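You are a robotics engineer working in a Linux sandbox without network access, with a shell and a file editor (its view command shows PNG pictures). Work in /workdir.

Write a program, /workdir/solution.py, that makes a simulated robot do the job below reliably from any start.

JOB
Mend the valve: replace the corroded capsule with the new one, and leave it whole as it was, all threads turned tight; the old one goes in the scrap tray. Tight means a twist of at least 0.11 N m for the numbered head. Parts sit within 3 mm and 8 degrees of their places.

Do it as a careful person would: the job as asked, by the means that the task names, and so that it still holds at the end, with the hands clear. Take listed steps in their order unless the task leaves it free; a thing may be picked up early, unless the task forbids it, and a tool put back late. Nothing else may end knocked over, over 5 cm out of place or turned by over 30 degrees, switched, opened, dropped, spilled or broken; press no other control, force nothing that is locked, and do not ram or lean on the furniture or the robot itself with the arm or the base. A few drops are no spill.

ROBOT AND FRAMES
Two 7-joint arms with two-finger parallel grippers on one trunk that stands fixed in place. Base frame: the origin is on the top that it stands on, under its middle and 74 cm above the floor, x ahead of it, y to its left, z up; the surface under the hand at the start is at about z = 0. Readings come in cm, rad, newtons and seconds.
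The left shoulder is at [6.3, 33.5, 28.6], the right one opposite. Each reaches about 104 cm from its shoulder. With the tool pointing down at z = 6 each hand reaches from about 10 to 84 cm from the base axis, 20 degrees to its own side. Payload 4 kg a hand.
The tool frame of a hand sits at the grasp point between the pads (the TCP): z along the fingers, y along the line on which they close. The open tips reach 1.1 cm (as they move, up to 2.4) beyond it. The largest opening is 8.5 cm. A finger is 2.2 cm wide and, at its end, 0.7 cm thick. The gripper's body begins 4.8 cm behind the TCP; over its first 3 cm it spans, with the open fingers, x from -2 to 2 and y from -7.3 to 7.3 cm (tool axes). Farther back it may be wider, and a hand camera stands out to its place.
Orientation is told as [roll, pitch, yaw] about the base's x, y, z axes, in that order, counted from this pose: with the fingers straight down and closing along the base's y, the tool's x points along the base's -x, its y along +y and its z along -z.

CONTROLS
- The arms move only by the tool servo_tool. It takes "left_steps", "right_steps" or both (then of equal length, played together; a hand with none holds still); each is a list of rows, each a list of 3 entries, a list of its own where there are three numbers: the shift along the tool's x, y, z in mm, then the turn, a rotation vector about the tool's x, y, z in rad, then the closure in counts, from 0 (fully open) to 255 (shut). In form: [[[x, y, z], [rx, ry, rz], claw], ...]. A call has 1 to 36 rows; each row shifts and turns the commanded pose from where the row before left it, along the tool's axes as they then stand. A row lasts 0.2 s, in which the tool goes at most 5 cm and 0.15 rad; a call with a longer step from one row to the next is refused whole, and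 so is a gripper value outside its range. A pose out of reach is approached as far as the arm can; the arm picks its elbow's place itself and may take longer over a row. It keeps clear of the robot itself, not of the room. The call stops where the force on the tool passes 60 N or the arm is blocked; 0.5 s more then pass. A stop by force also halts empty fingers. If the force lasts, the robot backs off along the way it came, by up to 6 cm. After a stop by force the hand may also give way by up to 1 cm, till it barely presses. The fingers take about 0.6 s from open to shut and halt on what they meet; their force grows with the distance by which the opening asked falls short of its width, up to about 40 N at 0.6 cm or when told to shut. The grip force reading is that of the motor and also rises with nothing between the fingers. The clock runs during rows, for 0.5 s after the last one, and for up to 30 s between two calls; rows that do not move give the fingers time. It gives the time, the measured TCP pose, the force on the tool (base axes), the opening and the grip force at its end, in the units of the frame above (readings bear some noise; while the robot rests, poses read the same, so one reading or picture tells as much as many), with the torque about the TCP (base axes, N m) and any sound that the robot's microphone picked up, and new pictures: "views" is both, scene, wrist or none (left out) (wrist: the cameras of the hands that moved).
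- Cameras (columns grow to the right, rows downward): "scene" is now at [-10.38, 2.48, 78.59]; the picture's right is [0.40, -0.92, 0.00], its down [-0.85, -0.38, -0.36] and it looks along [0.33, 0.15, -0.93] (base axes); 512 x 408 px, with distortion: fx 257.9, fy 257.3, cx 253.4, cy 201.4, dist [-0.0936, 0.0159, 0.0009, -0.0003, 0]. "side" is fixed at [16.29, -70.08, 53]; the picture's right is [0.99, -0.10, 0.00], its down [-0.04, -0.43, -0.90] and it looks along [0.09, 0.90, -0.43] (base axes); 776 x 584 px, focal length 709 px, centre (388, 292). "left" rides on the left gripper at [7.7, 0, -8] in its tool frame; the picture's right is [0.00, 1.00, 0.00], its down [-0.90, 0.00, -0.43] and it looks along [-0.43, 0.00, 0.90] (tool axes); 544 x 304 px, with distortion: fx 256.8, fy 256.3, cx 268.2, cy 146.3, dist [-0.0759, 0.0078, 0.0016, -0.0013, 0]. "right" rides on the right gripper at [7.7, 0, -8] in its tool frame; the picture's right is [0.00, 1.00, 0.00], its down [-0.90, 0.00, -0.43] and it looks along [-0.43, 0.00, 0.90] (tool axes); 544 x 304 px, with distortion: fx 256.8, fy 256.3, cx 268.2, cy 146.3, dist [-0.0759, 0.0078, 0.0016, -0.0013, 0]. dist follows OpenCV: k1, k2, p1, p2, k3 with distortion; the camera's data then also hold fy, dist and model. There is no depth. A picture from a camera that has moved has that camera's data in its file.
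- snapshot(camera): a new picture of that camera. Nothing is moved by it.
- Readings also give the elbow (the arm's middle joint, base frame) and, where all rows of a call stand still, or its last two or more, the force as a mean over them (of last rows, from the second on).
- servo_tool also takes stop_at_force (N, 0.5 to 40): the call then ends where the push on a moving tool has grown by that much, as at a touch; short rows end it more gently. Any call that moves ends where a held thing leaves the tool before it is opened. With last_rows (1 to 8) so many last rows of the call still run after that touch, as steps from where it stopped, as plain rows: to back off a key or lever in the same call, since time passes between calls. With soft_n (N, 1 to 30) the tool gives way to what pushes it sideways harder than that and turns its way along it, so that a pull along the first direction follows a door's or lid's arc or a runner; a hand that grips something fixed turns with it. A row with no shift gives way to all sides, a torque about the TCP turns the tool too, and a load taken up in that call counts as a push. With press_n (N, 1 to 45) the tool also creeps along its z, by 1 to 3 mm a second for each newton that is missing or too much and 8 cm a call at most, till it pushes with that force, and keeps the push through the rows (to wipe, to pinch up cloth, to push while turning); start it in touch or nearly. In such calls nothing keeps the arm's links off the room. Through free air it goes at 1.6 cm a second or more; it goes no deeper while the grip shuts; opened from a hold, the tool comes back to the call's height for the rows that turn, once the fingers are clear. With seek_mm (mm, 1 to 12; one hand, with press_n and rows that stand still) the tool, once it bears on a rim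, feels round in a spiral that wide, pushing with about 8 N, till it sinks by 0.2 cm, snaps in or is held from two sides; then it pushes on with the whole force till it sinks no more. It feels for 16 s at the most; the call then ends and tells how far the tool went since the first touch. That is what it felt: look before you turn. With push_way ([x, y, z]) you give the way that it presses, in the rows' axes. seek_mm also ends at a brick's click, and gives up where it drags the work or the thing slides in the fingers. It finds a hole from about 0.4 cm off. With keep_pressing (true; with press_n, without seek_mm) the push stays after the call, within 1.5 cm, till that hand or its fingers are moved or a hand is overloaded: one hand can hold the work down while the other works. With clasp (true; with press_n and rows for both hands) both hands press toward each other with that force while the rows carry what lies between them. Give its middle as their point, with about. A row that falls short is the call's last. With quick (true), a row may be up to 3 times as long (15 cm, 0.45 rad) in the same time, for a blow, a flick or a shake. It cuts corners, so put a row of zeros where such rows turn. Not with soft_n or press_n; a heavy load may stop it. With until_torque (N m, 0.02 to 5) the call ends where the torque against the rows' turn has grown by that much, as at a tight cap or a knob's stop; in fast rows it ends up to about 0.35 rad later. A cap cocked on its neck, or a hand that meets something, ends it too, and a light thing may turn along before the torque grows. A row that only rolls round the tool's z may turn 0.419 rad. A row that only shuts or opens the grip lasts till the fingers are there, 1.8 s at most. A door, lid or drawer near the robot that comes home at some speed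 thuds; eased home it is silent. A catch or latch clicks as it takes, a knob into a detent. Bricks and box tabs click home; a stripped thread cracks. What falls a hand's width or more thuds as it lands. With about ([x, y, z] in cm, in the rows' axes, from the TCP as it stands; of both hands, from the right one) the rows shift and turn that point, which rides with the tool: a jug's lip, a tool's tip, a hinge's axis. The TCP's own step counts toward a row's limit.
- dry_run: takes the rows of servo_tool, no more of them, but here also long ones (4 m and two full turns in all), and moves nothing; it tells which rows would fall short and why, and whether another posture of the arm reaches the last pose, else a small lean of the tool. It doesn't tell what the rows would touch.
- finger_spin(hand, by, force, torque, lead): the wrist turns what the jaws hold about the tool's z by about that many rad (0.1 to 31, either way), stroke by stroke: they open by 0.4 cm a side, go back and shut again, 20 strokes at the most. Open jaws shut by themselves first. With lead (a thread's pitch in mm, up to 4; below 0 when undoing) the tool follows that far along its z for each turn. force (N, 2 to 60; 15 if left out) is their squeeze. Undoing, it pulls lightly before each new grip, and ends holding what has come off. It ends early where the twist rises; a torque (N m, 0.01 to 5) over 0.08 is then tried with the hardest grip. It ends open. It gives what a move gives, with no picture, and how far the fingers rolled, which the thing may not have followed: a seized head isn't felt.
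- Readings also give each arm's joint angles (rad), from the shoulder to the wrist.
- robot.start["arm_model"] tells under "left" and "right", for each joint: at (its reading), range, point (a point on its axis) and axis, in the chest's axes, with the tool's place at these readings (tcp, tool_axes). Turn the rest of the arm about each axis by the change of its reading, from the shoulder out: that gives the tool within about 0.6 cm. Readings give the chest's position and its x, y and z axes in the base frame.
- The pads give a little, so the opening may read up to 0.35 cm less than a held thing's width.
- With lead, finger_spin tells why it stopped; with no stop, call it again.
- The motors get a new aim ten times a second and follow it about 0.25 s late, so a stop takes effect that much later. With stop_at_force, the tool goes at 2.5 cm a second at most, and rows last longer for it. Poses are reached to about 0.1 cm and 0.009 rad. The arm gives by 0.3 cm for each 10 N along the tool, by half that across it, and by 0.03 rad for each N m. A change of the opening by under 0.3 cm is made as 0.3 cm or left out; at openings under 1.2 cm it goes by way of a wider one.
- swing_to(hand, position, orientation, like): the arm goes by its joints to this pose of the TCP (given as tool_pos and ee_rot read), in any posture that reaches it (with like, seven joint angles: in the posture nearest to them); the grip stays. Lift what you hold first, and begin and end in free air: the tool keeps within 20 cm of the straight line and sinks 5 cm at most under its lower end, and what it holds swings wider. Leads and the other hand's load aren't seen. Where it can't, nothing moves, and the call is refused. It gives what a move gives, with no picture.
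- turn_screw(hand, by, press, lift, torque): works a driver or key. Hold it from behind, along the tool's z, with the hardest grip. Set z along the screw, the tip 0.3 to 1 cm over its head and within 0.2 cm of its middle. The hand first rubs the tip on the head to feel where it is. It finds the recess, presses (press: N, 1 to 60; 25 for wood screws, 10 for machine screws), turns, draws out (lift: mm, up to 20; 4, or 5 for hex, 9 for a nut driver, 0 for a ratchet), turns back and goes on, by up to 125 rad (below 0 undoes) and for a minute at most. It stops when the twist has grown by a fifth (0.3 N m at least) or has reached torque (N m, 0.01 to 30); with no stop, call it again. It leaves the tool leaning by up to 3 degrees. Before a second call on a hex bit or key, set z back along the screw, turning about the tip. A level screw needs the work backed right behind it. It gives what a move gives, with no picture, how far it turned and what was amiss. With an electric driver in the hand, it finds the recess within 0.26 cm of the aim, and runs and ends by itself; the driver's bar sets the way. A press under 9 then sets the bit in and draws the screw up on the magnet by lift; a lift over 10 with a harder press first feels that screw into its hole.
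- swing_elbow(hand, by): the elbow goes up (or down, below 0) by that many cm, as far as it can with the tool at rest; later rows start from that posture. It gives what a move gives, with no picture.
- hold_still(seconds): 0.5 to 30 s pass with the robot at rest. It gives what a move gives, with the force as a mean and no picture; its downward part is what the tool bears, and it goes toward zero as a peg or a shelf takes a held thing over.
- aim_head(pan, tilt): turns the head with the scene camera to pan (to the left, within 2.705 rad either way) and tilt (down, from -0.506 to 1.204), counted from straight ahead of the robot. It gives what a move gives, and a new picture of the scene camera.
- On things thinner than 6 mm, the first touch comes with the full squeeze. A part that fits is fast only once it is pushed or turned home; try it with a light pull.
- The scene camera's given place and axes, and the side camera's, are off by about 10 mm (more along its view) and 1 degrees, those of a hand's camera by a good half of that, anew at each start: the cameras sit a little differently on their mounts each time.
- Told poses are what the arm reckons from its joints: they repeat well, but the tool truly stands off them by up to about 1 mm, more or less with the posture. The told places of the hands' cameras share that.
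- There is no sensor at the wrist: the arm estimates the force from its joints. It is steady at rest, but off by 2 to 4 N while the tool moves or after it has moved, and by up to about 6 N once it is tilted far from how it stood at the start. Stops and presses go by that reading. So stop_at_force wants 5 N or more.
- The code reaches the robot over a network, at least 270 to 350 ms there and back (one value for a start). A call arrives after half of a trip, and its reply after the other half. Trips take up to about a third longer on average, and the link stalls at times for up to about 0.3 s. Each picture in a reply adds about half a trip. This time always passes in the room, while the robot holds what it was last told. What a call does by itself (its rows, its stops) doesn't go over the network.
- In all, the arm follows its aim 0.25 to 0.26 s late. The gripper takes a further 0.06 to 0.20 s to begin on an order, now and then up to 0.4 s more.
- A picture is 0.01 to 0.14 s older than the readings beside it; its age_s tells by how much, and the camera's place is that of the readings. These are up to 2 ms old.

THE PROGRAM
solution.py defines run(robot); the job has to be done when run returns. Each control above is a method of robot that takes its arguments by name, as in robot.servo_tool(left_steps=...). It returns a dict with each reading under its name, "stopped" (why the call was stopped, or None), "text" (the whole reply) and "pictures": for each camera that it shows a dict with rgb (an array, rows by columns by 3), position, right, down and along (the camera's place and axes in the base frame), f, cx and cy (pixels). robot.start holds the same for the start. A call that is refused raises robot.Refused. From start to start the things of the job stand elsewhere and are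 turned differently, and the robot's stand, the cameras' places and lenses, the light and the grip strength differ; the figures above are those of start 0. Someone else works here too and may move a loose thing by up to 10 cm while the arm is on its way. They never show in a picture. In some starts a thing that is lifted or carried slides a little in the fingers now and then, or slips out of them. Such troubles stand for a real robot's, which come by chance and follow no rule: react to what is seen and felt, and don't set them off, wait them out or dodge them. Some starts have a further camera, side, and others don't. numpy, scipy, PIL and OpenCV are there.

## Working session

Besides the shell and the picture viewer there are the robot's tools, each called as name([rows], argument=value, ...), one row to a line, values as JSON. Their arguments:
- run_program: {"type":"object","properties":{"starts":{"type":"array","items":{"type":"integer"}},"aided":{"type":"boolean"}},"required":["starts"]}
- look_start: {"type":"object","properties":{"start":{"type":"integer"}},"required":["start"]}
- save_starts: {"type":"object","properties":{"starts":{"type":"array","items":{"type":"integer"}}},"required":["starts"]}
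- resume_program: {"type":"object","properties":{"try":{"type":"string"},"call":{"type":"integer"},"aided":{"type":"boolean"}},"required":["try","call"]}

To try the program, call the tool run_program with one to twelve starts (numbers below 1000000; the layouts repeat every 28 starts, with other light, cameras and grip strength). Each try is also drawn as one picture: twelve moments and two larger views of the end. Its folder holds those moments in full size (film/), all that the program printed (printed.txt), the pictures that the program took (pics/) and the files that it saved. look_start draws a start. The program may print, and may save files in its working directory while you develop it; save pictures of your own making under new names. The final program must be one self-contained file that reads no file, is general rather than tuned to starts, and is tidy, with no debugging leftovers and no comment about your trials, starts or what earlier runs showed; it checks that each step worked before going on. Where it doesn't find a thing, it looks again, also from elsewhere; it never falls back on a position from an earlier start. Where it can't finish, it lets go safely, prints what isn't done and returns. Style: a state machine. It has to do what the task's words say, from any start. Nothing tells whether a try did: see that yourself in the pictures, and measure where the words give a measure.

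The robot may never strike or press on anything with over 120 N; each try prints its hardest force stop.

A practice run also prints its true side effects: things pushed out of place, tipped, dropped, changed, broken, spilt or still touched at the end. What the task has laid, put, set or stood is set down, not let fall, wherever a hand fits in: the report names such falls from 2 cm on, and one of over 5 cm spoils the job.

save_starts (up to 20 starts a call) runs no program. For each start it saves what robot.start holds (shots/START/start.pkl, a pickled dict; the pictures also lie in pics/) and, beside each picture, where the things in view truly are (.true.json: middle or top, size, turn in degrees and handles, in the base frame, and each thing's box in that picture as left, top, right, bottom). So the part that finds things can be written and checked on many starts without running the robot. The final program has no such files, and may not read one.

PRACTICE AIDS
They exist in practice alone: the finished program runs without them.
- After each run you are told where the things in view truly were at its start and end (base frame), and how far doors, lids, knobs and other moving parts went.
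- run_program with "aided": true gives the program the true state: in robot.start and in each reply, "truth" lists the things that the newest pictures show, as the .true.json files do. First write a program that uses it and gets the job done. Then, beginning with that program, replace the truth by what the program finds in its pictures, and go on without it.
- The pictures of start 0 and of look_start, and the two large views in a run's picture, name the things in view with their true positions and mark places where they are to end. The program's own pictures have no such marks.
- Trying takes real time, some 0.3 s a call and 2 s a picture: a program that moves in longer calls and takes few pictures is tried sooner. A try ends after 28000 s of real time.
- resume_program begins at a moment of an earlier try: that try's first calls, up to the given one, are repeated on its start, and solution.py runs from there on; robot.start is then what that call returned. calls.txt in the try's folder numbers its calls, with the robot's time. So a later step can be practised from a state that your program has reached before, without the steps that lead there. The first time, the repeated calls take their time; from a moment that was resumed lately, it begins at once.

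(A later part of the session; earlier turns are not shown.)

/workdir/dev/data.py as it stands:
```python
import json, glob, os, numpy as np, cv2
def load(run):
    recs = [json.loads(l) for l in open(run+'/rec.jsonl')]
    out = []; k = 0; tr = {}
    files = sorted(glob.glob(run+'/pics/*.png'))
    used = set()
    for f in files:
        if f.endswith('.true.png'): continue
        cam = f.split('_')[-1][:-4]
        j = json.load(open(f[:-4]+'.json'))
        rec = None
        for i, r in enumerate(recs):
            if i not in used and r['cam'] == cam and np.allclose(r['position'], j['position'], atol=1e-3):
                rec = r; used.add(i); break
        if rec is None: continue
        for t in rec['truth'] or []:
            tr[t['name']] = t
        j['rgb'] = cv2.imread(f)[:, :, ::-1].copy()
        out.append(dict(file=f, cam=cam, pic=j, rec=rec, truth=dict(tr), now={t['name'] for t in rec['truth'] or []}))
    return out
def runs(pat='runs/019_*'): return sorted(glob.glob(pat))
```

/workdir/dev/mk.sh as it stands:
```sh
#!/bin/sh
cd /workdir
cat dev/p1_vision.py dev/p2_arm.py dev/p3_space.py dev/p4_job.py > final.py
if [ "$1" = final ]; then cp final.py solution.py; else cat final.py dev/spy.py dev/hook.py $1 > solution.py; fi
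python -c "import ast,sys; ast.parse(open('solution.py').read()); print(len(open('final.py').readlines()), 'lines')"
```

```bash
cd /workdir && sed -n 1,340p dev/p4_job.py
```

```text
# ---------------------------------------------------------------- the job

MENDED = [NEW, CUP, HEAD, GUARD]
WRISTS = np.linspace(-2.2, 2.2, 23)
PITCHES = np.r_[-0.56, np.arange(-5, 13) / 10]
STROKE = 1.4
TIGHT = 0.22
SNAG = 12.0
MOST_VISITS = 20
# Sideways shifts, in the tool's axes, with which a part is offered to its seat.
OFFERS = np.vstack([np.zeros(3), 0.16 * level(np.pi / 3 * np.array([0, 2, 4, 1, 3, 5])),
                    0.3 * level(np.arange(10) * np.pi * 3 / 5)])


class State(Enum):
    SURVEY = auto()     # find the valve, the tray and the new capsule, and set the cameras right
    CHOOSE = auto()     # decide which part comes next
    TAKE = auto()       # grip the topmost part on the valve and draw it off
    UNSCREW = auto()
    FIND = auto()       # look for a loose part where it was left
    SEARCH = auto()     # look for it from all sides, and ever farther off
    PICK = auto()       # pick a loose part up
    PARK = auto()       # set the held part down on a free spot
    SCRAP = auto()      # set the old capsule down in the tray
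    FIT = auto()        # set the held part on the valve
    SCREW = auto()
    SNAP = auto()
    RECOVER = auto()    # a part is not where it should be
    INSPECT = auto()    # a last look at the work
    DONE = auto()


class Stuck(Exception):
    """The job cannot be carried on."""


@dataclass
class Grasp:
    position: np.ndarray
    rotation: np.ndarray
    gauge: float        # width of the part between the pads
    play: float = 1.5   # how much wider the open fingers stand
    cost: float = 0.0


def gauge_of(part, pose, rotation):
    return part.height if abs(pose.axis @ rotation[:, 1]) > 0.5 else 2 * part.radius


def grasp_point(part, pose, rotation, depth):
    """The TCP for a grip whose tips go this far past the part's middle."""
    return pose.centre + (depth - tip_length(gauge_of(part, pose, rotation))) * rotation[:, 2]


def free_depth(part, axis, pitch):
    """How far past the middle of a part that rests on the top the tips can go without touching the top."""
    return (half_height(part, axis) - 0.2 - 1.1 * abs(np.sin(pitch))) / np.cos(pitch)


def settled(axis):
    """The axis of a part that is let go with this axis, once it is at rest."""
    return unit(axis * ([1, 1, 0] if abs(axis[2]) < 0.7 else UP))


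def quarter_turns(part, axis):
    """How far a part at rest is from being fit for its place."""
    quarters = round(1 - axis[2])
    return {OLD: 0, NEW: quarters % 2}.get(part, quarters)


def landings(part, axis, depth):
    """The pitches, as (cost, pitch), at which a part can be set down so that it settles without toppling.
    The axis is in the tool's axes. Those that leave the part nearest to upright cost least."""
    for pitch in PITCHES:
        landed = tool_rotation(0, pitch) @ axis
        rest = settled(landed)
        tipping = np.arctan((2 * part.radius / part.height) ** (1 if rest[2] else -1))
        lean = np.arccos(min(landed @ rest, 1)) / tipping
        if lean < 0.52:
            too_deep = max(depth - free_depth(part, landed, pitch) - 0.1, 0)
            yield 9 * quarter_turns(part, rest) + 2 * abs(pitch) + 4 * lean ** 2 + 3 * too_deep, pitch


def grasps(part, pose, bearing):
    """Ways to grip a loose part. Those that let it be fitted at once, or be turned upright, cost least."""
    if pose.lying:
        yaws = np.arctan2(pose.axis[1], pose.axis[0]) + np.pi / 2 * np.arange(4)
    else:
        yaws = bearing + np.pi + WRISTS
    for yaw, pitch in grid(yaws, [0, 0.2, -0.2, 0.35, -0.35, -0.5, 0.55, 0.8, 1.0]):
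        rotation = tool_rotation(yaw, pitch)
        gauge = gauge_of(part, pose, rotation)
        if not pose.lying:
            depths = [(0.3, 3.5) if pitch else (part.depth, 0)]
        elif gauge == part.height:
            depths = [(1.6 - part.radius, 2)]
        else:
            depths = [(0.9, 0), (0.35, 1.5)]
        for depth, cost in depths:
            depth = min(depth, free_depth(part, pose.axis, pitch))
            position = grasp_point(part, pose, rotation, depth)
            cheapest = sorted(landings(part, pose.axis @ rotation, depth))[:2]
            cost += np.mean(cheapest, 0)[0] + 2 * abs(pitch) + 2 * pitch ** 2
            yield Grasp(position, rotation, gauge, 1.5, cost)
            yield Grasp(position, rotation, gauge, 0.7, cost + 1.0)


class Job:
    def __init__(self, robot):
        self.robot = robot
        self.arm, self.spare = (Arm(robot, side) for side in SHOULDERS)
        self.bench = Bench()
        self.fitted = [OLD, CUP, HEAD, GUARD]
        self.part = None            # the part being dealt with
        self.held = None            # its pose in the tool's axes while it is in the fingers
        self.gauge = 0.0            # its width between the pads
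        self.turned = Counter()     # how far each part has been turned since the start
        self.last_held = None       # the part gripped last, until it has been seen loose or felt for on the valve
        self.binned = False         # whether the old capsule has been set down in the tray

    def run(self):
        state, visits = State.SURVEY, Counter()
        try:
            while state is not State.DONE:
                visits[state, self.part] += 1
                if visits[state, self.part] > MOST_VISITS:
                    raise Stuck(f"step {state.name} keeps failing")
                try:
                    state = getattr(self, state.name.lower())()
                except Slipped:
                    state = State.RECOVER
            print("The valve is mended, and the corroded capsule is in the scrap tray.")
        except (Stuck, self.robot.Refused) as reason:
            print(f"Stopped: {reason}. Not done: {'; '.join(self.undone())}.")
        self.stand_down()

    def scrapped(self):
        """Whether the old capsule is in the tray: set down there, or fallen where the fingers cannot get at it."""
        final = self.binned or self.arm.setbacks[OLD] + self.spare.setbacks[OLD] > 5
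        return final and OLD in self.bench.loose and self.bench.in_tray(self.bench.loose[OLD].centre)

    def due(self):
        """The part whose turn it is."""
        if OLD in self.fitted:
            return self.fitted[-1]
        if not self.scrapped():
            return OLD
        return next((part for part in MENDED if part not in self.fitted), None)

    def undone(self):
        steps = [] if self.scrapped() else ["put the corroded capsule in the scrap tray"]
        steps += [f"fit the {part.name}" for part in MENDED if OLD in self.fitted or part not in self.fitted]
        return steps or ["the last inspection"]

    def stand_down(self):
        """Set down whatever is still held, and take the hand away."""
        with suppress(Stuck, Slipped, self.robot.Refused):
            if self.held and self.part not in self.fitted:
                self.arm.rise()
                self.park()
        with suppress(Slipped, self.robot.Refused):
            if self.held:
                self.let_go()
            self.arm.retire()

    # ---- handling

    def use(self, arm):
        if arm is not self.arm:
            self.arm.retire()
            self.arm, self.spare = arm, self.arm

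    def arms_for(self, *spots):
        """Both arms, first the one that works at these spots with less strain."""
        def strain(arm):
            reaches = [np.linalg.norm((spot - arm.shoulder)[:2]) for spot in spots]
            overreach = max(28 - min(reaches), max(reaches) - 64, 0)
            return overreach + 3 * (arm is self.spare) + 3 * arm.setbacks[self.part]

        return sorted((self.arm, self.spare), key=strain)

    def look_down(self, spot, height, wrist):
        """A view from about over the spot, as near as the hand comes with ease."""
        arm = self.arm
        place = np.array([np.clip(spot[0], 14, 42), arm.sign * min(arm.sign * spot[1], 20), height])
        for other, gap in ((self.spare, 21), (arm, 29)):
            place += level(other.bearing(place)) * max(gap - np.linalg.norm((place - other.shoulder)[:2]), 0)
        arm.travel(place, arm.facing(place, wrist))
        return arm.look()

    def look_round(self, spot):
        """Where the room over a spot seems tight, see from all sides how much there really is."""
        column = spot * [1, 1, 0] + np.outer([5, 11], UP)
        for wrist in np.array([0, 1.9, -1.9]) * self.arm.sign:
            if np.any(self.bench.space.room(column, []) < [4, 8]):
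                self.bench.update(self.look_down(spot, HIGH_Z, wrist), self.part)

    def at_valve(self, foot, wrist):
        """The hand's pose for a grip on the part with its foot this high on the valve."""
        rotation = self.arm.facing(self.arm.valve, wrist)
        return grasp_point(self.part, standing(self.part, self.arm.valve, foot), rotation, self.part.depth), rotation

    def carrying_to(self, centre, rotation):
        return centre - rotation @ self.held.centre, rotation

    def held_pose(self):
        return Pose(self.arm.position + self.arm.rotation @ self.held.centre, self.arm.rotation @ self.held.axis)

    def hold(self, pose):
        self.held = Pose((pose.centre - self.arm.position) @ self.arm.rotation, pose.axis @ self.arm.rotation)

    def check_grip(self):
        if not -0.45 < self.arm.width - self.gauge < 0.3:
            raise Slipped()

    def grip(self, pose, squeeze=0.75):
        self.arm.set_fingers(self.gauge - squeeze)
        self.check_grip()
        self.hold(pose)
        self.held.centre[1] = 0
        self.last_held = self.part
        self.turned[self.part] -= yaw_of(self.arm.rotation)

    def open_for(self, gauge, play=1.5):
        self.gauge = gauge
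        self.arm.set_fingers(gauge + play)

    def release(self):
        if self.held:
            self.turned[self.part] += yaw_of(self.arm.rotation)
        self.held = None
        self.open_for(self.gauge)

    def let_go(self):
        """Open the fingers, but only once what is still between them bears on something."""
        if self.arm.width > self.arm.opening + 0.25:
            with suppress(Slipped):
                self.arm.feel(self.arm.goal * [1, 1, 0], step=0.3)
        self.release()

    def measure_held(self, way=-UP, shifts=np.arange(-0.8, 1.7, 0.4)):
        """See how far the part has slid along one way in the fingers. Returns the view."""
        self.check_grip()
        view, pose = self.arm.look(), self.held_pose()
        guesses = [Pose(pose.centre + shift * way, pose.axis) for shift in shifts]
        edge, pose = highest(fit_pose([view], self.part, guess, [0.3 * way]) for guess in guesses)
        if edge > 0.35:
            self.hold(pose)
        return view

    def best_grasp(self, options, least_room):
        """The best of these grasps that has room and is in reach."""
        arm = self.arm
        positions, rotations, costs = (np.array([getattr(grasp, name) for grasp in options])
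                                       for name in ("position", "rotation", "cost"))
        rooms = self.bench.hand_room(options, self.part)
        wrists = np.array([arm.wrist_at(grasp.position, grasp.rotation) for grasp in options])
        costs += 3 * np.maximum(1.2 - rooms, 0) + 0.3 * np.maximum(3 - rooms, 0) + 0.25 * abs(wrists - arm.ease)
        costs += [min(20 * max(0.1 - arm.droop(grasp.position, grasp.rotation), 0), 6) for grasp in options]
        costs[(rooms < least_room) | (abs(wrists) > 2.3)] = np.inf
        for place, rotation in self.bench.bumps:
            near = (np.linalg.norm((positions - place)[:, :2], axis=1) < 3) & (positions[:, 2] < place[2] + 0.1)
            costs += 6 * near * (np.linalg.norm(rotations - rotation, axis=(1, 2)) < 0.9)
        for _ in range(min(np.isfinite(costs).sum(), 60)):
            best = costs.argmin()
            if arm.reaches(positions[best], rotations[best]):
                return options[best]
            costs += 0.7 * (np.linalg.norm(rotations - rotations[best], axis=(1, 2)) < 0.5)
            costs[best] = np.inf
        return None

    def ways_down(self, spots):
        """Poses of the hand that set the held part on one of the spots, each given as (cost, spot)."""
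        arm, part, held = self.arm, self.part, self.held
        ways = sorted(landings(part, held.axis, tip_length(self.gauge) - held.centre[2]))
        for cost, pitch in ways[:4] + [way for way in ways[4:] if abs(way[1]) < 0.35]:
            for (spot_cost, spot), wrist in product(spots, WRISTS):
                rotation = arm.facing(spot, wrist, pitch)
                axis = rotation @ held.axis
                centre = spot + UP * (self.bench.floor(spot) + half_height(part, axis))
                awkward = 0.0
                if quarter_turns(part, settled(axis)) == 1:
                    # To turn it upright, the next grip needs the camera on the side of its top.
                    awkward = 3 * max(abs(wrapped(np.arctan2(axis[1], axis[0]) - arm.bearing(spot))) - 1.7, 0)
                yield Grasp(*self.carrying_to(centre, rotation), self.gauge, cost=cost + spot_cost / 2 + awkward)

    def set_down(self, spots):
        """Set the held part on one of the spots, as near to upright as the grip allows. Returns whether it is there."""
        arm, part, bench = self.arm, self.part, self.bench
        target = self.best_grasp(list(self.ways_down(spots)), -0.5)
        if not target:
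            self.back_off(bench.bumps, (above(spots[0][1]), DOWN))
            return False
        centre = target.position + target.rotation @ self.held.centre
        before = bench.space.room(centre, bench.posts(part)), bench.in_tray(centre)
        if arm.travel(above(target.position), target.rotation):
            bench.update(self.measure_held(), part)
            if bench.space.room(centre, bench.posts(part)) < before[0] - 1 or bench.in_tray(centre) != before[1]:
                return False
            position, _ = self.carrying_to(centre, target.rotation)
            touched = not (arm.feel(position + 0.8 * UP, step=0.5) and arm.feel(position - 1.8 * UP))
            self.check_grip()
            if touched and arm.position[2] < position[2] + 0.6 + 0.3 * arm.setbacks[part]:
                axis = settled(self.held_pose().axis)
                bench.loose[part] = Pose(np.r_[centre[:2], bench.floor(centre) + half_height(part, axis)], axis)
                self.release()
                arm.move(arm.backwards(2), step=0.7)
                arm.rise()
                return True
        self.back_off(bench.bumps, (above(target.position), target.rotation))
        return False

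    def back_off(self, record, entry):
        """Note where the hand has failed, and take it up again."""
        record.append(entry)
        self.arm.setbacks[self.part] += 1
        self.arm.move(self.arm.backwards(2), step=1)
        self.arm.rise()
        return State.SEARCH

    def confirm_loose(self):
        """See that the part is where it was set down."""
        return State.CHOOSE if self.bench.follow(self.arm.look(), self.part) else State.FIND

    def shows_on_valve(self, part):
        views = (self.look_down(self.arm.valve, TRAVEL_Z, wrist * self.arm.ease) for wrist in (1, -1))
        return any(self.bench.on_valve(view, part) for view in views)

    def grip_on_valve(self):
        """Grip the part in its seat. Returns False if the hand does not get there."""
        arm, part = self.arm, self.part
        self.open_for(2 * part.radius)
        position, rotation = self.at_valve(part.seat, -STROKE if part is HEAD else arm.ease)
        if not (arm.travel(above(position), rotation) and arm.feel(position, step=0.5)):
            return False
        self.grip(standing(part, arm.valve, part.seat))
        return True
```

```bash
cd /workdir && sed -n 340,700p dev/p4_job.py
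```

```text
    def stroke(self, foot, wrist, lead=THREAD_LEAD, **limits):
        """Turn the hand about the valve to a wrist angle; returns the height of the head's foot after it."""
        start = self.arm.wrist
        wrists = np.linspace(start, wrist, 5)[1:]
        self.arm.follow([self.at_valve(foot + lead * (angle - start), angle) for angle in wrists], **limits)
        return float(np.clip(foot + lead * (self.arm.wrist - start), HEAD.seat, HEAD.rest))

    def regrip_head(self, foot, wrist, squeeze):
        self.stroke(foot, wrist, lead=0)
        self.grip(standing(HEAD, self.arm.valve, foot), squeeze)

    def lifts_freely(self):
        return self.arm.feel(self.arm.goal + 0.5 * UP, force=8, step=0.1)

    # ---- states

    def survey(self):
        bench = self.bench
        for arm in (self.spare, self.arm):
            arm.retire()
        for pan, tilt in ((0, 1.2), (0.5, 1.1), (-0.5, 1.1), (0, 0.9)):
            view = View(self.robot.aim_head(pan=pan, tilt=tilt)["pictures"]["scene"])
            bench.space.carve(view, margin=17)
            bench.tray = find_tray(view) or bench.tray
            score, guard = find_guard(view.without(post_drums(ROBOT_POSTS)), [25, 0], 30, 0.6)
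            if score > 0.55:
                break
        around = guard.centre if score > 0.55 else self.search_valve()
        views = []
        for arm in sorted((self.arm, self.spare), key=lambda arm: np.linalg.norm(arm.shoulder - around)):
            self.use(arm)
            views += self.set_camera_right(around)
            if arm.valve is None:
                return State.SURVEY
            around = bench.valve = arm.valve
        for view in views:
            bench.space.carve(view)
            bench.tray = find_tray(view) or bench.tray
        if not bench.tray:
            return State.SURVEY
        for x, y, radius, _, _ in ROBOT_POSTS + [(*bench.valve[:2], 5.5, 0, 0)]:
            bench.space.leave_out((x, y), radius + 2)
        score, seen = highest(bench.sight([view], NEW, bench.valve, 30, [[UP]]) for view in views)
        if score > SURE:
            bench.loose[NEW] = seen
        self.look_round(bench.tray.centre)
        return State.CHOOSE

    def search_valve(self):
        for y in (0, -15, 15):
            score, guard = find_guard(self.look_down([25, y], 40, 0), [25, y], 25, 0.5)
            if score > 0.6:
                return guard.centre
        raise Stuck("the valve is not to be seen")

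    def set_camera_right(self, around):
        """Look at the guard from all sides, ever closer, to learn the camera's mount and the valve's axis."""
        arm, views = self.arm, []
        arm.valve = None
        score, guard = find_guard(self.look_down(around, HIGH_Z, 0), around, 6, 0.3)
        if score < 0.5:
            return []
        valve = guard.centre * [1, 1, 0]
        for stations in ([(HIGH_Z, 0, 2), (HIGH_Z, 0, -2), (TRAVEL_Z, 6, -2), (TRAVEL_Z, 6, 2)],
                         [(16.5, 0, 1.6), (16.5, 0, arm.ease), (16.5, 0, -1.6)]):
            for height, outward, wrist in stations:
                views.append(self.look_down(valve + outward * level(arm.bearing(valve)), height, wrist))
            mount, valve, misfit = calibrate(views, valve)
            if not misfit < 1.0:
                return []
        arm.mount, arm.valve = mount, valve
        return views

    def choose(self):
        self.part = self.due()
        if self.part is None:
            return State.INSPECT
        return State.TAKE if self.part in self.fitted else State.FIND

    def take(self):
        part, bench = self.part, self.bench
        self.last_held = None
        if part is OLD:
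            self.use(self.arms_for(bench.valve, bench.tray.centre)[0])
        elif bench.parking(self.spare, part)[0][0] + 4 < bench.parking(self.arm, part)[0][0]:
            self.use(self.spare)
        if not self.grip_on_valve():
            return State.RECOVER
        return State.UNSCREW if part is HEAD else self.draw_off()

    def unscrew(self):
        foot = HEAD.seat
        for _ in range(12):
            foot = self.stroke(foot, STROKE)
            if self.lifts_freely():
                return self.draw_off()
            self.release()
            self.regrip_head(foot, -STROKE, 0.75)
        raise Stuck("the numbered head does not come off")

    def draw_off(self):
        arm, part = self.arm, self.part
        if not arm.move(arm.goal + 2.5 * UP, step=0.25):
            return State.RECOVER
        self.fitted = [other for other in self.fitted if other is not part]
        arm.rise()
        self.measure_held()
        return State.SCRAP if part is OLD else State.PARK

    def go_after(self):
        """Where the part was last seen. The arm that suits that place is made ready."""
        part, bench = self.part, self.bench
        last = bench.loose[part].centre if part in bench.loose else bench.valve
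        self.use(self.arms_for(last, bench.tray.centre if part is OLD else bench.valve)[0])
        return last

    def found(self):
        self.last_held = None
        misplaced = self.part is not OLD and self.bench.in_tray(self.bench.loose[self.part].centre)
        return State.PICK if self.part is self.due() or misplaced else State.CHOOSE

    def find(self):
        part, bench = self.part, self.bench
        if part in bench.upset or part not in bench.loose:
            return State.SEARCH
        last = self.go_after()
        view = self.look_down(last, TRAVEL_Z, self.arm.ease)
        bench.update(view, part)
        if not bench.follow(view, part, 13):
            return State.SEARCH
        return self.found() if np.linalg.norm(bench.loose[part].centre - last) < 6 else State.FIND

    def search(self):
        part, bench = self.part, self.bench
        last = self.go_after()
        bench.upset.add(part)
        stations = [(last, TRAVEL_Z, 15), (last, HIGH_Z, 30)]
        stations += [(bench.valve + [x, y, 0], HIGH_Z, 40) for x, y in ((0, -22), (0, 22), (14, 0), (-9, 0))]
        score, seen, witnesses = FAINT, None, []
        for spot, height, radius in stations:
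            views = [self.look_down(spot, height, wrist) for wrist in np.copysign(2.1, self.arm.wrist) * np.r_[1, 0, -1]]
            for view in views:
                bench.update(view, part)
            score, seen, witnesses = highest([(score, seen, witnesses), (*bench.sight(views, part, spot, radius), views)])
            if score > SURE:
                break
            if self.last_held is part and height > TRAVEL_Z:
                return State.TAKE   # it may sit askew on the valve, where only the fingers can tell
        if seen is None:
            raise Stuck(f"the {part.name} is not to be seen")
        if score < SURE:
            bench.misses.append(seen.centre)
        if np.linalg.norm((seen.centre - last)[:2]) > 6 and score > SURE:
            bench.misses.append(last)
            bench.loose[part] = bench.right_end_up([], part, seen)
            return State.SEARCH
        if seen.lying and part not in (OLD, NEW):
            witnesses.append(self.look_at_end(seen))
        bench.loose[part] = bench.right_end_up(witnesses, part, seen)
        return self.found()

    def look_at_end(self, pose):
        """A view of that end of a lying part which points away from the shoulder."""
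        bearing = self.arm.bearing(pose.centre)
        end = np.copysign(1, pose.axis @ level(bearing)) * pose.axis
        return self.look_down(pose.centre + 7 * end, TRAVEL_Z, wrapped(np.arctan2(end[1], end[0]) - bearing))

    def plan_grasp(self, pose):
        for least_room in (-0.1, -1.5, -4):
            for arm in (self.arm, self.spare):
                self.use(arm)
                if grasp := self.best_grasp(list(grasps(self.part, pose, arm.bearing(pose.centre))), least_room):
                    return grasp
        raise Stuck(f"the {self.part.name} is out of reach")

    def pick(self):
        part, bench = self.part, self.bench
        planned = bench.loose[part]
        self.look_round(planned.centre)
        grasp = self.plan_grasp(planned)
        arm, rotation = self.arm, grasp.rotation
        approach = (2 * planned.centre[2] + 1) * rotation[:, 2]
        self.open_for(grasp.gauge)
        hover = grasp.position - approach
        if not (arm.travel(above(hover), rotation) and arm.feel(hover, step=0.5)):
            return self.back_off(bench.bumps, (above(grasp.position), rotation))
        view = arm.look()
        if not bench.follow(view, part) and bench.gone(view, part):
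            return self.back_off(bench.misses, planned.centre)
        pose = bench.loose[part]
        if np.linalg.norm(pose.centre - planned.centre) > 0.8 or pose.axis @ planned.axis < 0.97:
            arm.rise()
            return State.FIND
        position = grasp.position + pose.centre - planned.centre
        self.open_for(grasp.gauge, grasp.play)
        arm.move(position - approach)
        if not arm.feel(position, step=0.3):
            if np.linalg.norm(position - arm.position) > 0.5:
                return self.back_off(bench.bumps, (np.r_[position[:2], arm.position[2]], rotation))
            arm.move(arm.backwards(0.1))
        self.grip(pose)
        sideways = unit(rotation[:, 0] * [1, 1, 0])
        self.measure_held(sideways, (-0.4, 0, 0.4))
        if abs((self.held_pose().centre - pose.centre) @ sideways) > 0.6:
            return State.RECOVER
        if not (arm.feel(arm.backwards(3), force=SNAG) and arm.feel(above(arm.goal), force=SNAG, step=0.5)):
            bench.misses.append(pose.centre)
            bench.bumps.append((above(position), rotation))
            return State.RECOVER
        self.check_grip()
        if part is OLD:
            return State.SCRAP
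        return State.FIT if part is self.due() and self.held.axis[2] < -0.995 else State.PARK

    def park(self):
        return self.confirm_loose() if self.set_down(self.bench.parking(self.arm, self.part)) else State.PARK

    def scrap(self):
        self.binned = self.set_down([(0, self.bench.tray.centre)])
        if self.binned:
            return self.confirm_loose()
        self.look_round(self.bench.tray.centre)
        return State.SCRAP if self.arm.setbacks[OLD] < 3 else State.PARK

    def fit(self):
        arm, part = self.arm, self.part
        wrist = arm.ease
        if part in (HEAD, GUARD):
            as_it_was = wrapped(-self.turned[part] - arm.bearing(arm.valve) - np.pi)
            wrist = np.clip(as_it_was, -0.8 if part is HEAD else -2.0, 2.0)
        rotation = arm.facing(arm.valve, wrist)

        def offered(foot, shift=np.zeros(3)):
            return self.carrying_to(standing(part, arm.valve + rotation @ shift, foot).centre, rotation)

        arm.travel(*offered(part.entry + 2.2))
        for shift in OFFERS:
            self.measure_held()
            arm.move(*offered(part.entry + 0.4, shift), step=0.8)
            arm.heard = ""
            arm.feel(*offered(part.rest - 0.8, shift))
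            self.check_grip()
            foot = self.held_pose().centre[2] - part.height / 2
            if foot < part.rest + 0.5 and (part is not HEAD or self.thread_takes(wrist)):
                self.bench.loose.pop(part, None)
                self.release()
                return {HEAD: State.SCREW, GUARD: State.SNAP}.get(part) or self.confirm_fitted()
            arm.move(*offered(part.entry + 1.2, shift), step=0.8)
        if part in self.bench.upset:
            self.held.axis = -self.held.axis
        arm.rise()
        return State.PARK

    def thread_takes(self, wrist):
        """Start the head with a short turn, and try it with a light pull."""
        arm = self.arm
        arm.move(arm.goal - THREAD_LEAD * UP, arm.facing(arm.valve, wrist - 1.0), until_torque=0.3)
        return not self.lifts_freely()

    def confirm_fitted(self):
        """See that the part is in its place, or else feel that it is."""
        self.arm.rise()
        if not self.shows_on_valve(self.part):
            if not self.grip_on_valve():
                return State.RECOVER
            self.release()
            self.arm.rise()
        self.fitted.append(self.part)
        return State.CHOOSE

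    def screw(self):
        """Turn the head home. A light grip slips before the twist can do harm."""
        arm, foot, squeeze = self.arm, HEAD.rest - THREAD_LEAD, 0.4
        for _ in range(12):
            if foot <= HEAD.seat:
                squeeze = min(squeeze + 0.1, 0.75)
            self.regrip_head(foot, STROKE, squeeze)
            foot = self.stroke(foot, -STROKE, until_torque=0.3)
            if arm.reply["stopped"] or foot <= HEAD.seat:
                self.stroke(foot, arm.wrist - 0.2, lead=0)
            arm.rest()
            loaded = arm.moment[2]
            self.release()
            if loaded - arm.moment[2] > TIGHT:
                return self.confirm_fitted() if foot < HEAD.seat + 0.2 else State.RECOVER
        return State.RECOVER

    def snap(self):
        """Press on the guard's top until its catch is heard."""
        arm = self.arm
        top = arm.valve + UP * (GUARD.seat + GUARD.height + tip_length(0))
        arm.move(top + 1.5 * UP)
        arm.set_fingers(0)
        arm.feel(top - 0.5 * UP)
        for _ in range(12):
            if "snap" in arm.heard or arm.force[2] > 48:
                break
            arm.move(arm.goal - 0.2 * UP, step=0.1)
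        arm.move(top + 1.5 * UP, step=0.5)
        if "snap" not in arm.heard:
            return State.RECOVER
        self.release()
        return self.confirm_fitted()

    def recover(self):
        """Let go, and see whether the part is on the valve or must be looked for."""
        arm, part = self.arm, self.part
        arm.rest(1)
        self.let_go()
        arm.rise()
        arm.rest(1)
        self.fitted = [other for other in self.fitted if other is not part]
        self.bench.upset.add(part)
        self.bench.loose[part] = standing(part, arm.goal)
        if self.shows_on_valve(part):
            del self.bench.loose[part]
            self.fitted += [part] if part is OLD or OLD in self.fitted else []
            return State.TAKE
        return State.FIND

    def inspect(self):
        self.part = OLD
        view = self.look_down(self.bench.tray.centre, TRAVEL_Z, self.arm.ease)
        self.bench.update(view, OLD)
        return State.DONE if self.bench.follow(view, OLD) and self.scrapped() else State.SEARCH


def run(robot):
    Job(robot).run()
```

```bash
cd /workdir && cat dev/spy.py dev/hook.py dev/brief.py dev/replay.py | head -220; ls runs | tail -30; ls dev
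```

```text
# ======== development only
import json as _json
_LOG = open('log.txt', 'w'); _REC = open('rec.jsonl', 'w'); TR = {}; _SEEN = {}
def log(*a): print(*[np.round(x, 2) if isinstance(x, (np.ndarray, float)) else x for x in a], file=_LOG, flush=True)
def C(n): return np.array(TR[n].get('centre', TR[n].get('top')), float)
TN = {GUARD: 'tamper guard', HEAD: 'numbered head', CUP: 'pressure cup', OLD: 'corroded capsule', NEW: 'capsule'}
class Spy:
    def __init__(s, robot):
        s.r = robot; s.start = robot.start; s.Refused = robot.Refused; s.n = 0; s.last = {}; s.note('start', {}, robot.start)
    def note(s, name, k, o):
        s.last.update({a: b for a, b in o.items() if a.startswith(('left_', 'right_'))})
        for cam, pc in (o.get('pictures') or {}).items():
            _REC.write(_json.dumps(dict(cam=cam, position=list(map(float, pc['position'])), clock=o.get('clock'), truth=o.get('truth'), **s.last))+'\n'); _REC.flush()
        for t in o.get('truth') or []:
            TR[t['name']] = t
            if not any(w in t['name'] for w in ('lead', 'shirt', 'leaflet', 'cloth')) and t['name'] != 'scrap':
                key = (t.get('centre', t.get('top')), t.get('yaw'), t.get('tilt'))
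                if _SEEN.get(t['name']) != key: _SEEN[t['name']] = key; log('      T', s.n, t['name'], *key)
        if name in ('swing_to', 'swing_elbow'):
            n = k['hand']; log('   SW', s.n, name, n[0], o['clock'], o[n+'_tool_pos'], o[n+'_elbow'], o[n+'_joint angles'], o['stopped'] or '')
        if name == 'servo_tool':
            n = 'left' if 'left_steps' in k else 'right'
            if o[n+'_elbow'][2] < 45 or abs(o[n+'_joint angles'][4]) > 2: log('   POSTURE', s.n, n[0], o[n+'_tool_pos'], o[n+'_ee_rot'], o[n+'_elbow'], o[n+'_joint angles'])
            n = 'left' if 'left_steps' in k else 'right'
            extra = [l[:150] for l in o['text'].split('\n') if not l.startswith(('left_', 'right_', 'chest', 'head pan', 'clock', 'right joints', 'left joints')) and l != o['stopped']]
            if extra or o['stopped'] or VERBOSE:
                log('   #', s.n, n[0], o['clock'], o[n+'_tool_pos'], o[n+'_ee_rot'], 'F', o[n+'_contact_force'], 'Mz', o[n+'_moment'][2], 'w', o[n+'_gripper_width'], (o['stopped'] or '').replace('the force on the tool changed by as much as was asked', 'TOUCH').split(';')[0][:110], extra or '')
    def __getattr__(s, name):
        def call(**k):
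            o = getattr(s.r, name)(**k); s.n += 1; s.note(name, k, o)
            return o
        return call
VERBOSE = False
np.set_printoptions(suppress=True, linewidth=200)
import time as _time, traceback as _tb
def _tp(part):
    t = TR.get(TN[part]); return None if t is None else np.array(t['centre'], float)
def _wrap(cls, name, after):
    f = getattr(cls, name)
    def g(self, *a, **k):
        t0 = _time.process_time(); r = f(self, *a, **k); after(self, r, *a, **k); return r
    setattr(cls, name, g)
def _state(name):
    f = getattr(Job, name)
    def g(self):
        log('==', self.robot.n, name.upper(), self.part.name if self.part else '', self.arm.side, self.arm.reply.get('clock'))
        PATH.append(name[:4] + (':' + self.part.name.split()[0][:3] if self.part and name in ('recover', 'find', 'search') else ''))
        return f(self)
    setattr(Job, name, g)
PATH = []
for _s in State:
    if _s is not State.DONE: _state(_s.name.lower())
def _a(self, r, views, part, around, radius, *f):
    t = _tp(part); s, r = r
    if radius == 30 and len(views) == 1: return
    log('   sight', part.name.split()[0], len(views), radius, float(s), None if r is None else np.r_[r.centre, r.axis], 'err', None if r is None or t is None else r.centre - t, 'tilt', TR.get(TN[part], {}).get('tilt'))
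_wrap(Bench, 'sight', _a)
def _a(self, r, *a):
    t = _tp(self.part)
    log('   held', self.held.centre, self.held.axis, 'err', None if t is None else (self.held_pose().centre - t) @ self.arm.rotation)
_wrap(Job, 'measure_held', _a)
_wrap(Job, 'set_camera_right', lambda self, r, around: log('   cal', self.arm.side, self.arm.mount, self.arm.valve, None if self.arm.valve is None or _tp(GUARD) is None else (self.arm.valve - _tp(GUARD))[:2]))
_wrap(Bench, 'on_valve', lambda self, r, view, part: log('   on_valve', part.name, r))
def _a(self, r, options, least):
    log('   plan', least, None if r is None else np.r_[r.position, self.arm.wrist_at(r.position, r.rotation), np.arctan2(r.rotation[2, 0], -r.rotation[2, 2]), self.arm.droop(r.position, r.rotation), r.gauge, r.play, r.cost, self.bench.hand_room([r], self.part)], 'call', self.robot.n)
_wrap(Job, 'best_grasp', _a)
_rel = Job.release
def _release(self):
    m = self.arm.moment[2]; h = self.held; foot = self.held_pose().centre - [0, 0, self.part.height/2] if h else None
    _rel(self)
    if h: log('   release', foot, 'twist', m - self.arm.moment[2], 'wrist', self.arm.wrist)
Job.release = _release
def run(robot):
    robot = Spy(robot)
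    global JOB; JOB = Job(robot)
    try: JOB.run()
    except Exception: print(_tb.format_exc()[-900:])
    log('END', robot.last.get('clock'), _time.process_time())
    print(' '.join(PATH).replace('choo ', ''))
import re,sys
run,part,a,b=sys.argv[1],sys.argv[2],int(sys.argv[3]),int(sys.argv[4])
L=[re.sub(' +',' ',l.rstrip()).replace('stopped in row','row').replace('[ ','[').replace(' ]',']') for l in open(f'/workdir/runs/{run}/log.txt')]
n=0; out=[]; lastT=None
for l in L:
    m=re.match(r'(==| T| #| SW) (\d+)',l)
    if m: n=int(m.group(2))
    if not a<=n<=b: continue
    if l.startswith(' T'):
        if l.split()[2]==part: lastT='T'+l[l.index('['):]
        continue
    if re.search('CHOOSE|FIND|on_valve|POSTURE| SW ',l): continue
    l=re.sub(r' err .*| call \d+|F \[.*?\] Mz \S+ |\((left|right) hand\)| twist.*|hand out of reach, approached as far as the arm can','',l)
    if lastT and re.match('==| release',l): l+='   '+lastT; lastT=None
    out.append(l[:150])
print('\n'.join(out))
import sys, time; sys.path.insert(0, '/workdir/dev')
from data import *
exec(open('/workdir/final.py').read())
np.set_printoptions(precision=2, suppress=True, linewidth=200)
TN = {GUARD: 'tamper guard', HEAD: 'numbered head', CUP: 'pressure cup', OLD: 'corroded capsule', NEW: 'capsule'}
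def mkview(x, mount=np.zeros(6)):
    v = View(x['pic'], mount); rec = x['rec']; n = x['cam']
    if n in ('left', 'right'):
        p = np.array(rec[n+'_tool_pos']); R = Rotation.from_euler('xyz', rec[n+'_ee_rot']).as_matrix()@DOWN; w = rec[n+'_gripper_width']
        v = v.without(p+finger_corners(w)@R.T); v.p, v.R, v.w, v.g = p, R, w, rec[n+'_gripper_force']
    v.x = x; v.n = int(x['file'].split('/')[-1].split('_')[0])
    return v
def survey(run):
    d = [x for x in load(run) if not x['file'].split('/')[-1].startswith('000')]
    scene = mkview([x for x in d if x['cam'] == 'scene'][0])
    around = find_guard(scene, [25, 0], 30, .6)[1].centre
    mounts, views = {}, []
    for side in ('left', 'right'):
        vs = [mkview(x) for x in d if x['cam'] == side][:8]
        g = find_guard(vs[0], around, 6, .3)[1].centre
        mounts[side], valve, mis = calibrate(vs[1:], g); vs[0].remount(mounts[side]); views += vs
    return d, scene, views, mounts, valve
029_start9
030_start0
031_start12
031_start14
031_start15
031_start16
031_start17
031_start9
032_start196
032_start197
032_start198
032_start199
032_start200
032_start201
032_start202
032_start203
032_start204
032_start205
032_start206
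032_start207
033_start197
033_start207
034_start208
034_start209
034_start210
034_start211
034_start212
034_start213
034_start214
034_start215
a1.py
brief.py
col.pkl
crop.py
crop2.py
cu027.pkl
cu02[.pkl
data.py
drop.py
ds.py
e1.py
e10.py
e2.py
e3.py
e4.py
e5.py
e6.py
e7.py
e8.py
e9.py
e_tol.py
ed.py
ev.py
groups.pkl
gs.py
hol.pkl
hook.py
lg.py
lib0.py
lib1.py
mk.sh
mkcu.py
mkfe.py
mkpix.py
mkset.py
mont.py
mounts.json
mounts_true.json
old
p1_vision.py
p2_arm.py
p3_space.py
p4_job.py
pix.pkl
plot.py
replay.py
spy.py
sum.py
t_cal.py
t_cal2.py
t_col.py
t_det.py
t_end.py
t_end2.py
t_end3.py
t_fing.py
t_gr.py
t_hand.py
t_hol.py
t_hol2.py
t_hol3.py
t_map.py
t_map2.py
t_multi.py
t_old.py
t_old2.py
t_on.py
t_res.py
t_scene.py
t_tint.py
t_tray.py
t_tray2.py
t_true.py
t_wood.py
v0.py
```

```bash
cd /workdir && python dev/brief.py 034_start212 tamper 270 460 | cut -c1-220 | head -120
```

```text
== 275 PICK tamper guard right 725.2
 plan -0.1 [10.72 20.96 4.61 -2. 0. 0.74 5.6 1.5 15.11 2.99]
 sight tamper 1 4 1.68 [10.72 20.98 3. 0. 0. -1.]
 held [-0.06 0. 1.75] [-0. -0. 1.]
== 287 PARK tamper guard right 756.1   T[10.8, 20.9, 20.2] 77.0 180
 plan -0.5 [37.67 12.53 4.39 1.02 1.2 0.1 5.6 1.5 13.72 0.88]
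 held [-0.22 -0. 1.81] [-0. -0. 1.]
 # 294 r 781.2 [37.62, 12.58, 4.15] [0.0, 1.213, -1.147] w 5.43 row 7 : TOUCH
 release [36.95 14.06 0.31]   T[37.1, 11.9, 2.8] -154.0 90
 sight tamper 1 4 1.93 [37.03 11.6 2.8 -0.46 0.89 0.]
== 298 SEARCH tamper guard right 786.2   T[37.0, 11.8, 2.8] -152.0 90
 sight tamper 3 15 1.94 [36.96 11.78 2.8 -0.46 0.89 0.]
== 307 PICK tamper guard right 814.8
 plan -0.1 [37.06 11.58 3.88 -2.06 -0.2 0.61 5.6 1.5 3.14 2.32]
 sight tamper 1 4 1.93 [37.03 11.72 2.8 0.46 -0.89 0.]
 held [-0.06 0. 1.06] [0.98 0. -0.2]
== 319 PARK tamper guard right 851.1   T[37.3, 11.3, 20.9] -152.0 90
 plan -0.5 [37.38 13.16 4.18 1.01 1.1 0.11 5.6 1.5 4.22 1.63]
 held [-0.13 0. 1.1] [0.98 0. -0.2]
 # 326 r 875.9 [37.39, 13.18, 4.2] [0.003, 1.107, -1.138] w 5.51 row 7 : TOUCH
 release [37.01 14.02 0.59]   T[37.8, 12.9, 3.0] 65.0 180
 sight tamper 1 4 1.51 [37.79 12.87 3. 0. 0. 1.]
== 330 SEARCH tamper guard right 881.4
 sight tamper 3 15 1.47 [37.74 12.98 3. 0. 0. 1.]
== 336 PICK tamper guard right 898.9
 plan -0.1 [37.74 12.98 4.61 1.2 0. 0.76 5.6 1.5 15.11 3.16]
 sight tamper 1 4 1.74 [37.75 12.95 3. 0. 0. -1.]
== 345 RECOVER tamper guard right 924.4   T[35.0, 5.4, 3.0] 65.0 180
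== 353 SEARCH tamper guard right 939.5
 sight tamper 3 15 1.73 [34.89 5.47 3. 0. 0. 1.]
== 359 SEARCH tamper guard right 956.5
 sight tamper 3 15 1.62 [34.95 5.49 3. 0. 0. 1.]
== 365 PICK tamper guard right 972.1
 plan -0.1 [34.95 5.49 4.61 1.2 0. 0.64 5.6 1.5 15.11 2.62]
 sight tamper 1 4 1.78 [34.98 5.46 3. 0. 0. -1.]
 held [-0.02 0. 1.71] [0. -0. 1.]
== 377 PARK tamper guard right 1008.4   T[34.9, 5.4, 20.5] 65.0 180
 plan -0.5 [37.66 12.56 4.33 1.02 1.2 0.1 5.6 1.5 13.7 0.9]
 held [-0.01 0. 1.71] [0. -0. 1.]
 # 382 r 1024.3 [37.61, 12.6, 4.1] [-0.012, 1.206, -1.15] w 5.59 row 9 : TOUCH
 release [36.94 14.04 0.48]   T[37.1, 11.8, 2.8] 23.0 89
 sight tamper 1 4 1.73 [37.33 11.63 2.8 -0.4 0.92 0.]
== 386 SEARCH tamper guard right 1029.6   T[37.3, 11.8, 2.8] 24.0 90
 sight tamper 3 15 1.68 [37.28 11.8 2.8 -0.4 0.92 0.]
== 394 PICK tamper guard right 1055.9
 plan -0.1 [37.36 11.6 3.88 -2.12 -0.2 0.6 5.6 1.5 3.14 2.42]
 sight tamper 1 4 1.72 [37.35 11.74 2.8 0.4 -0.92 0.]
 held [-0.08 -0. 1.03] [0.98 0. -0.2]
== 406 PARK tamper guard right 1092.1   T[37.5, 11.4, 20.9] 23.0 89
 plan -0.5 [37.36 13.2 4.18 1.01 1.1 0.11 5.6 1.5 4.21 1.65]
 held [-0.08 -0. 1.03] [0.98 0. -0.2]
 # 412 r 1113.4 [37.33, 13.32, 4.45] [-0.002, 1.101, -1.15] w 5.4 row 5 : TOUCH
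 release [36.97 14.12 0.92]   T[37.4, 13.0, 3.0] -111.0 180
 sight tamper 1 4 1.4 [37.48 12.99 3. 0. 0. 1.]
== 416 SEARCH tamper guard right 1118.6
 sight tamper 3 15 1.31 [37.42 13.1 3. 0. 0. 1.]
== 422 PICK tamper guard right 1136.1
 plan -0.1 [37.42 13.1 4.61 1.2 0. 0.76 5.6 1.5 15.11 2.88]
 sight tamper 1 4 1.54 [37.45 13.04 3. 0. 0. -1.]
 held [-0.03 0. 1.71] [0. -0. 1.]
== 434 PARK tamper guard right 1172.8   T[37.5, 13.1, 20.5] -111.0 180
 plan -0.5 [37.65 12.56 4.34 1.02 1.2 0.1 5.6 1.5 13.7 0.91]
 held [-0.02 -0. 1.7] [0. -0. 1.]
 # 439 r 1188.3 [37.69, 12.57, 4.08] [-0.012, 1.204, -1.15] w 5.59 row 8 : TOUCH
 release [37.02 14.01 0.45]   T[37.4, 11.9, 2.8] -156.0 90
 sight tamper 1 4 1.78 [37.94 11.98 2.8 -0.41 0.91 0.]
== 443 SEARCH tamper guard right 1193.4   T[37.9, 12.1, 2.8] -156.0 90
 sight tamper 3 15 1.76 [37.87 12.15 2.8 -0.4 0.91 0.]
== 451 PICK tamper guard right 1219.4
 plan -0.1 [37.96 11.95 3.88 -2.12 -0.2 0.61 5.6 1.5 3.14 3.01]
 sight tamper 1 4 1.76 [37.93 12.11 2.8 0.4 -0.92 0.]
 held [-0.08 -0. 1.03] [0.98 0. -0.2]
```

```bash
cd /workdir && sh dev/mk.sh && cat dev/data.py dev/mont.py dev/t_end3.py; ls runs/034_start212/pics | sed -n 1,200p | tr '\n' ' '
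```

```text
1427 lines
import json, glob, os, numpy as np, cv2
def load(run):
    recs = [json.loads(l) for l in open(run+'/rec.jsonl')]
    out = []; k = 0; tr = {}
    files = sorted(glob.glob(run+'/pics/*.png'))
    used = set()
    for f in files:
        if f.endswith('.true.png'): continue
        cam = f.split('_')[-1][:-4]
        j = json.load(open(f[:-4]+'.json'))
        rec = None
        for i, r in enumerate(recs):
            if i not in used and r['cam'] == cam and np.allclose(r['position'], j['position'], atol=1e-3):
                rec = r; used.add(i); break
        if rec is None: continue
        for t in rec['truth'] or []:
            tr[t['name']] = t
        j['rgb'] = cv2.imread(f)[:, :, ::-1].copy()
        out.append(dict(file=f, cam=cam, pic=j, rec=rec, truth=dict(tr), now={t['name'] for t in rec['truth'] or []}))
    return out
def runs(pat='runs/019_*'): return sorted(glob.glob(pat))
import sys
from PIL import Image
# mont.py out cols scale files...
out, cols, sc = sys.argv[1], int(sys.argv[2]), float(sys.argv[3])
ims = [Image.open(f).convert('RGB') for f in sys.argv[4:]]
ims = [i.resize((int(i.width*sc), int(i.height*sc)), Image.LANCZOS) for i in ims]
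w = max(i.width for i in ims); h = max(i.height for i in ims)
W = Image.new('RGB', (w*cols, h*((len(ims)+cols-1)//cols)))
for k, i in enumerate(ims): W.paste(i, (w*(k % cols), h*(k//cols)))
W.save(out)
from t_multi import *
res = {1: [], -1: []}
for (run, name, c, az), vs in GROUPS.items():
    part = PARTS[name]
    if part is not GUARD or abs(az) < .9: continue
    seen = []
    for n, centre, axis, p, yp in vs:
        key = np.r_[p, 3*yp[0]]
        if np.linalg.norm((p-centre)[:2]) > 6 or p[2] > 25 or abs(yp[1]) > .3 or any(np.linalg.norm(key-k) < 2 for k in seen) or len(seen) > 8: continue
        v = getview(run, n); pose = Pose(centre, UP)
        v = v.without(post_drums(ROBOT_POSTS + [(*v.valve[:2], 3.3, 2, 14)]))
        if not visible(v, part, pose, 36): continue
        seen.append(key)
        pose = fit_pose([v], part, pose, [.2*AHEAD, .2*LEFT])[1]
        faces = pose.centre + np.outer([1, -1], UP)*3; s = unit(v.origin-faces[0]); inward = unit(s*[1, 1, 0])*.65*2.8
        P = [v.sample(v.rgb, v.project(q)) for q in (drum(faces[1]+inward, .7, 0), drum(faces[0]-inward, .7, 0), drum(faces[1], 4.8, 0))]
        res[int(az)].append([np.log(np.percentile(P[a]@[1, 0, -k], 40).clip(5)/np.percentile(P[1]@[1, 0, -k], 40).clip(5)) for a in (0, 2) for k in (0, .5, .75, 1)])
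for k, r in res.items(): print(k, len(r)); print(np.percentile(r, [0, 10, 50, 90, 100], axis=0))
000_left.json 000_left.png 000_right.json 000_right.png 000_scene.json 000_scene.png 000_side.json 000_side.png 005_scene.json 005_scene.png 008_left.json 008_left.png 011_left.json 011_left.png 015_left.json 015_left.png 018_left.json 018_left.png 023_left.json 023_left.png 026_left.json 026_left.png 029_left.json 029_left.png 031_left.json 031_left.png 036_right.json 036_right.png 039_right.json 039_right.png 043_right.json 043_right.png 045_right.json 045_right.png 049_right.json 049_right.png 051_right.json 051_right.png 054_right.json 054_right.png 057_right.json 057_right.png 066_right.json 066_right.png 069_right.json 069_right.png 082_right.json 082_right.png 085_right.json 085_right.png 087_right.json 087_right.png 090_right.json 090_right.png 092_right.json 092_right.png 094_right.json 094_right.png 097_right.json 097_right.png 099_right.json 099_right.png 146_right.json 146_right.png 149_right.json 149_right.png 156_right.json 156_right.png 164_right.json 164_right.png 167_right.json 167_right.png 175_right.json 175_right.png 182_right.json 182_right.png 186_right.json 186_right.png 192_right.json 192_right.png 195_right.json 195_right.png 197_right.json 197_right.png 199_right.json 199_right.png 202_right.json 202_right.png 209_right.json 209_right.png 214_right.json 214_right.png 219_right.json 219_right.png 225_right.json 225_right.png 227_right.json 227_right.png 233_right.json 233_right.png 238_right.json 238_right.png 242_right.json 242_right.png 249_right.json 249_right.png 251_right.json 251_right.png 256_right.json 256_right.png 261_right.json 261_right.png 266_right.json 266_right.png 313_right.json 313_right.png 316_right.json 316_right.png 318_right.json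 318_right.png 320_right.json 320_right.png 325_right.json 325_right.png 330_right.json 330_right.png 338_right.json 338_right.png 344_right.json 344_right.png 346_right.json 346_right.png 349_right.json 349_right.png 352_right.json 352_right.png 354_right.json 354_right.png 359_right.json 359_right.png 365_right.json 365_right.png 372_right.json 372_right.png 378_right.json 378_right.png 381_right.json 381_right.png 383_right.json 383_right.png 385_right.json 385_right.png 390_right.json 390_right.png 401_right.json 401_right.png 403_right.json 403_right.png 405_right.json 405_right.png 407_right.json 407_right.png 409_right.json 409_right.png 411_right.json 411_right.png 413_right.json 413_right.png 415_right.json 415_right.png 421_right.json 421_right.png 426_right.json 426_right.png 431_right.json 431_right.png 437_right.json 437_right.png 439_right.json 439_right.png 442_right.json 442_right.png 444_right.json 444_right.png 446_right.json 446_right.png 451_right.json 451_right.png 456_right.json 456_right.png 463_right.json 463_right.png 469_right.json 469_right.png 471_right.json 471_right.png 473_right.json 473_right.png 475_right.json 475_right.png 
```

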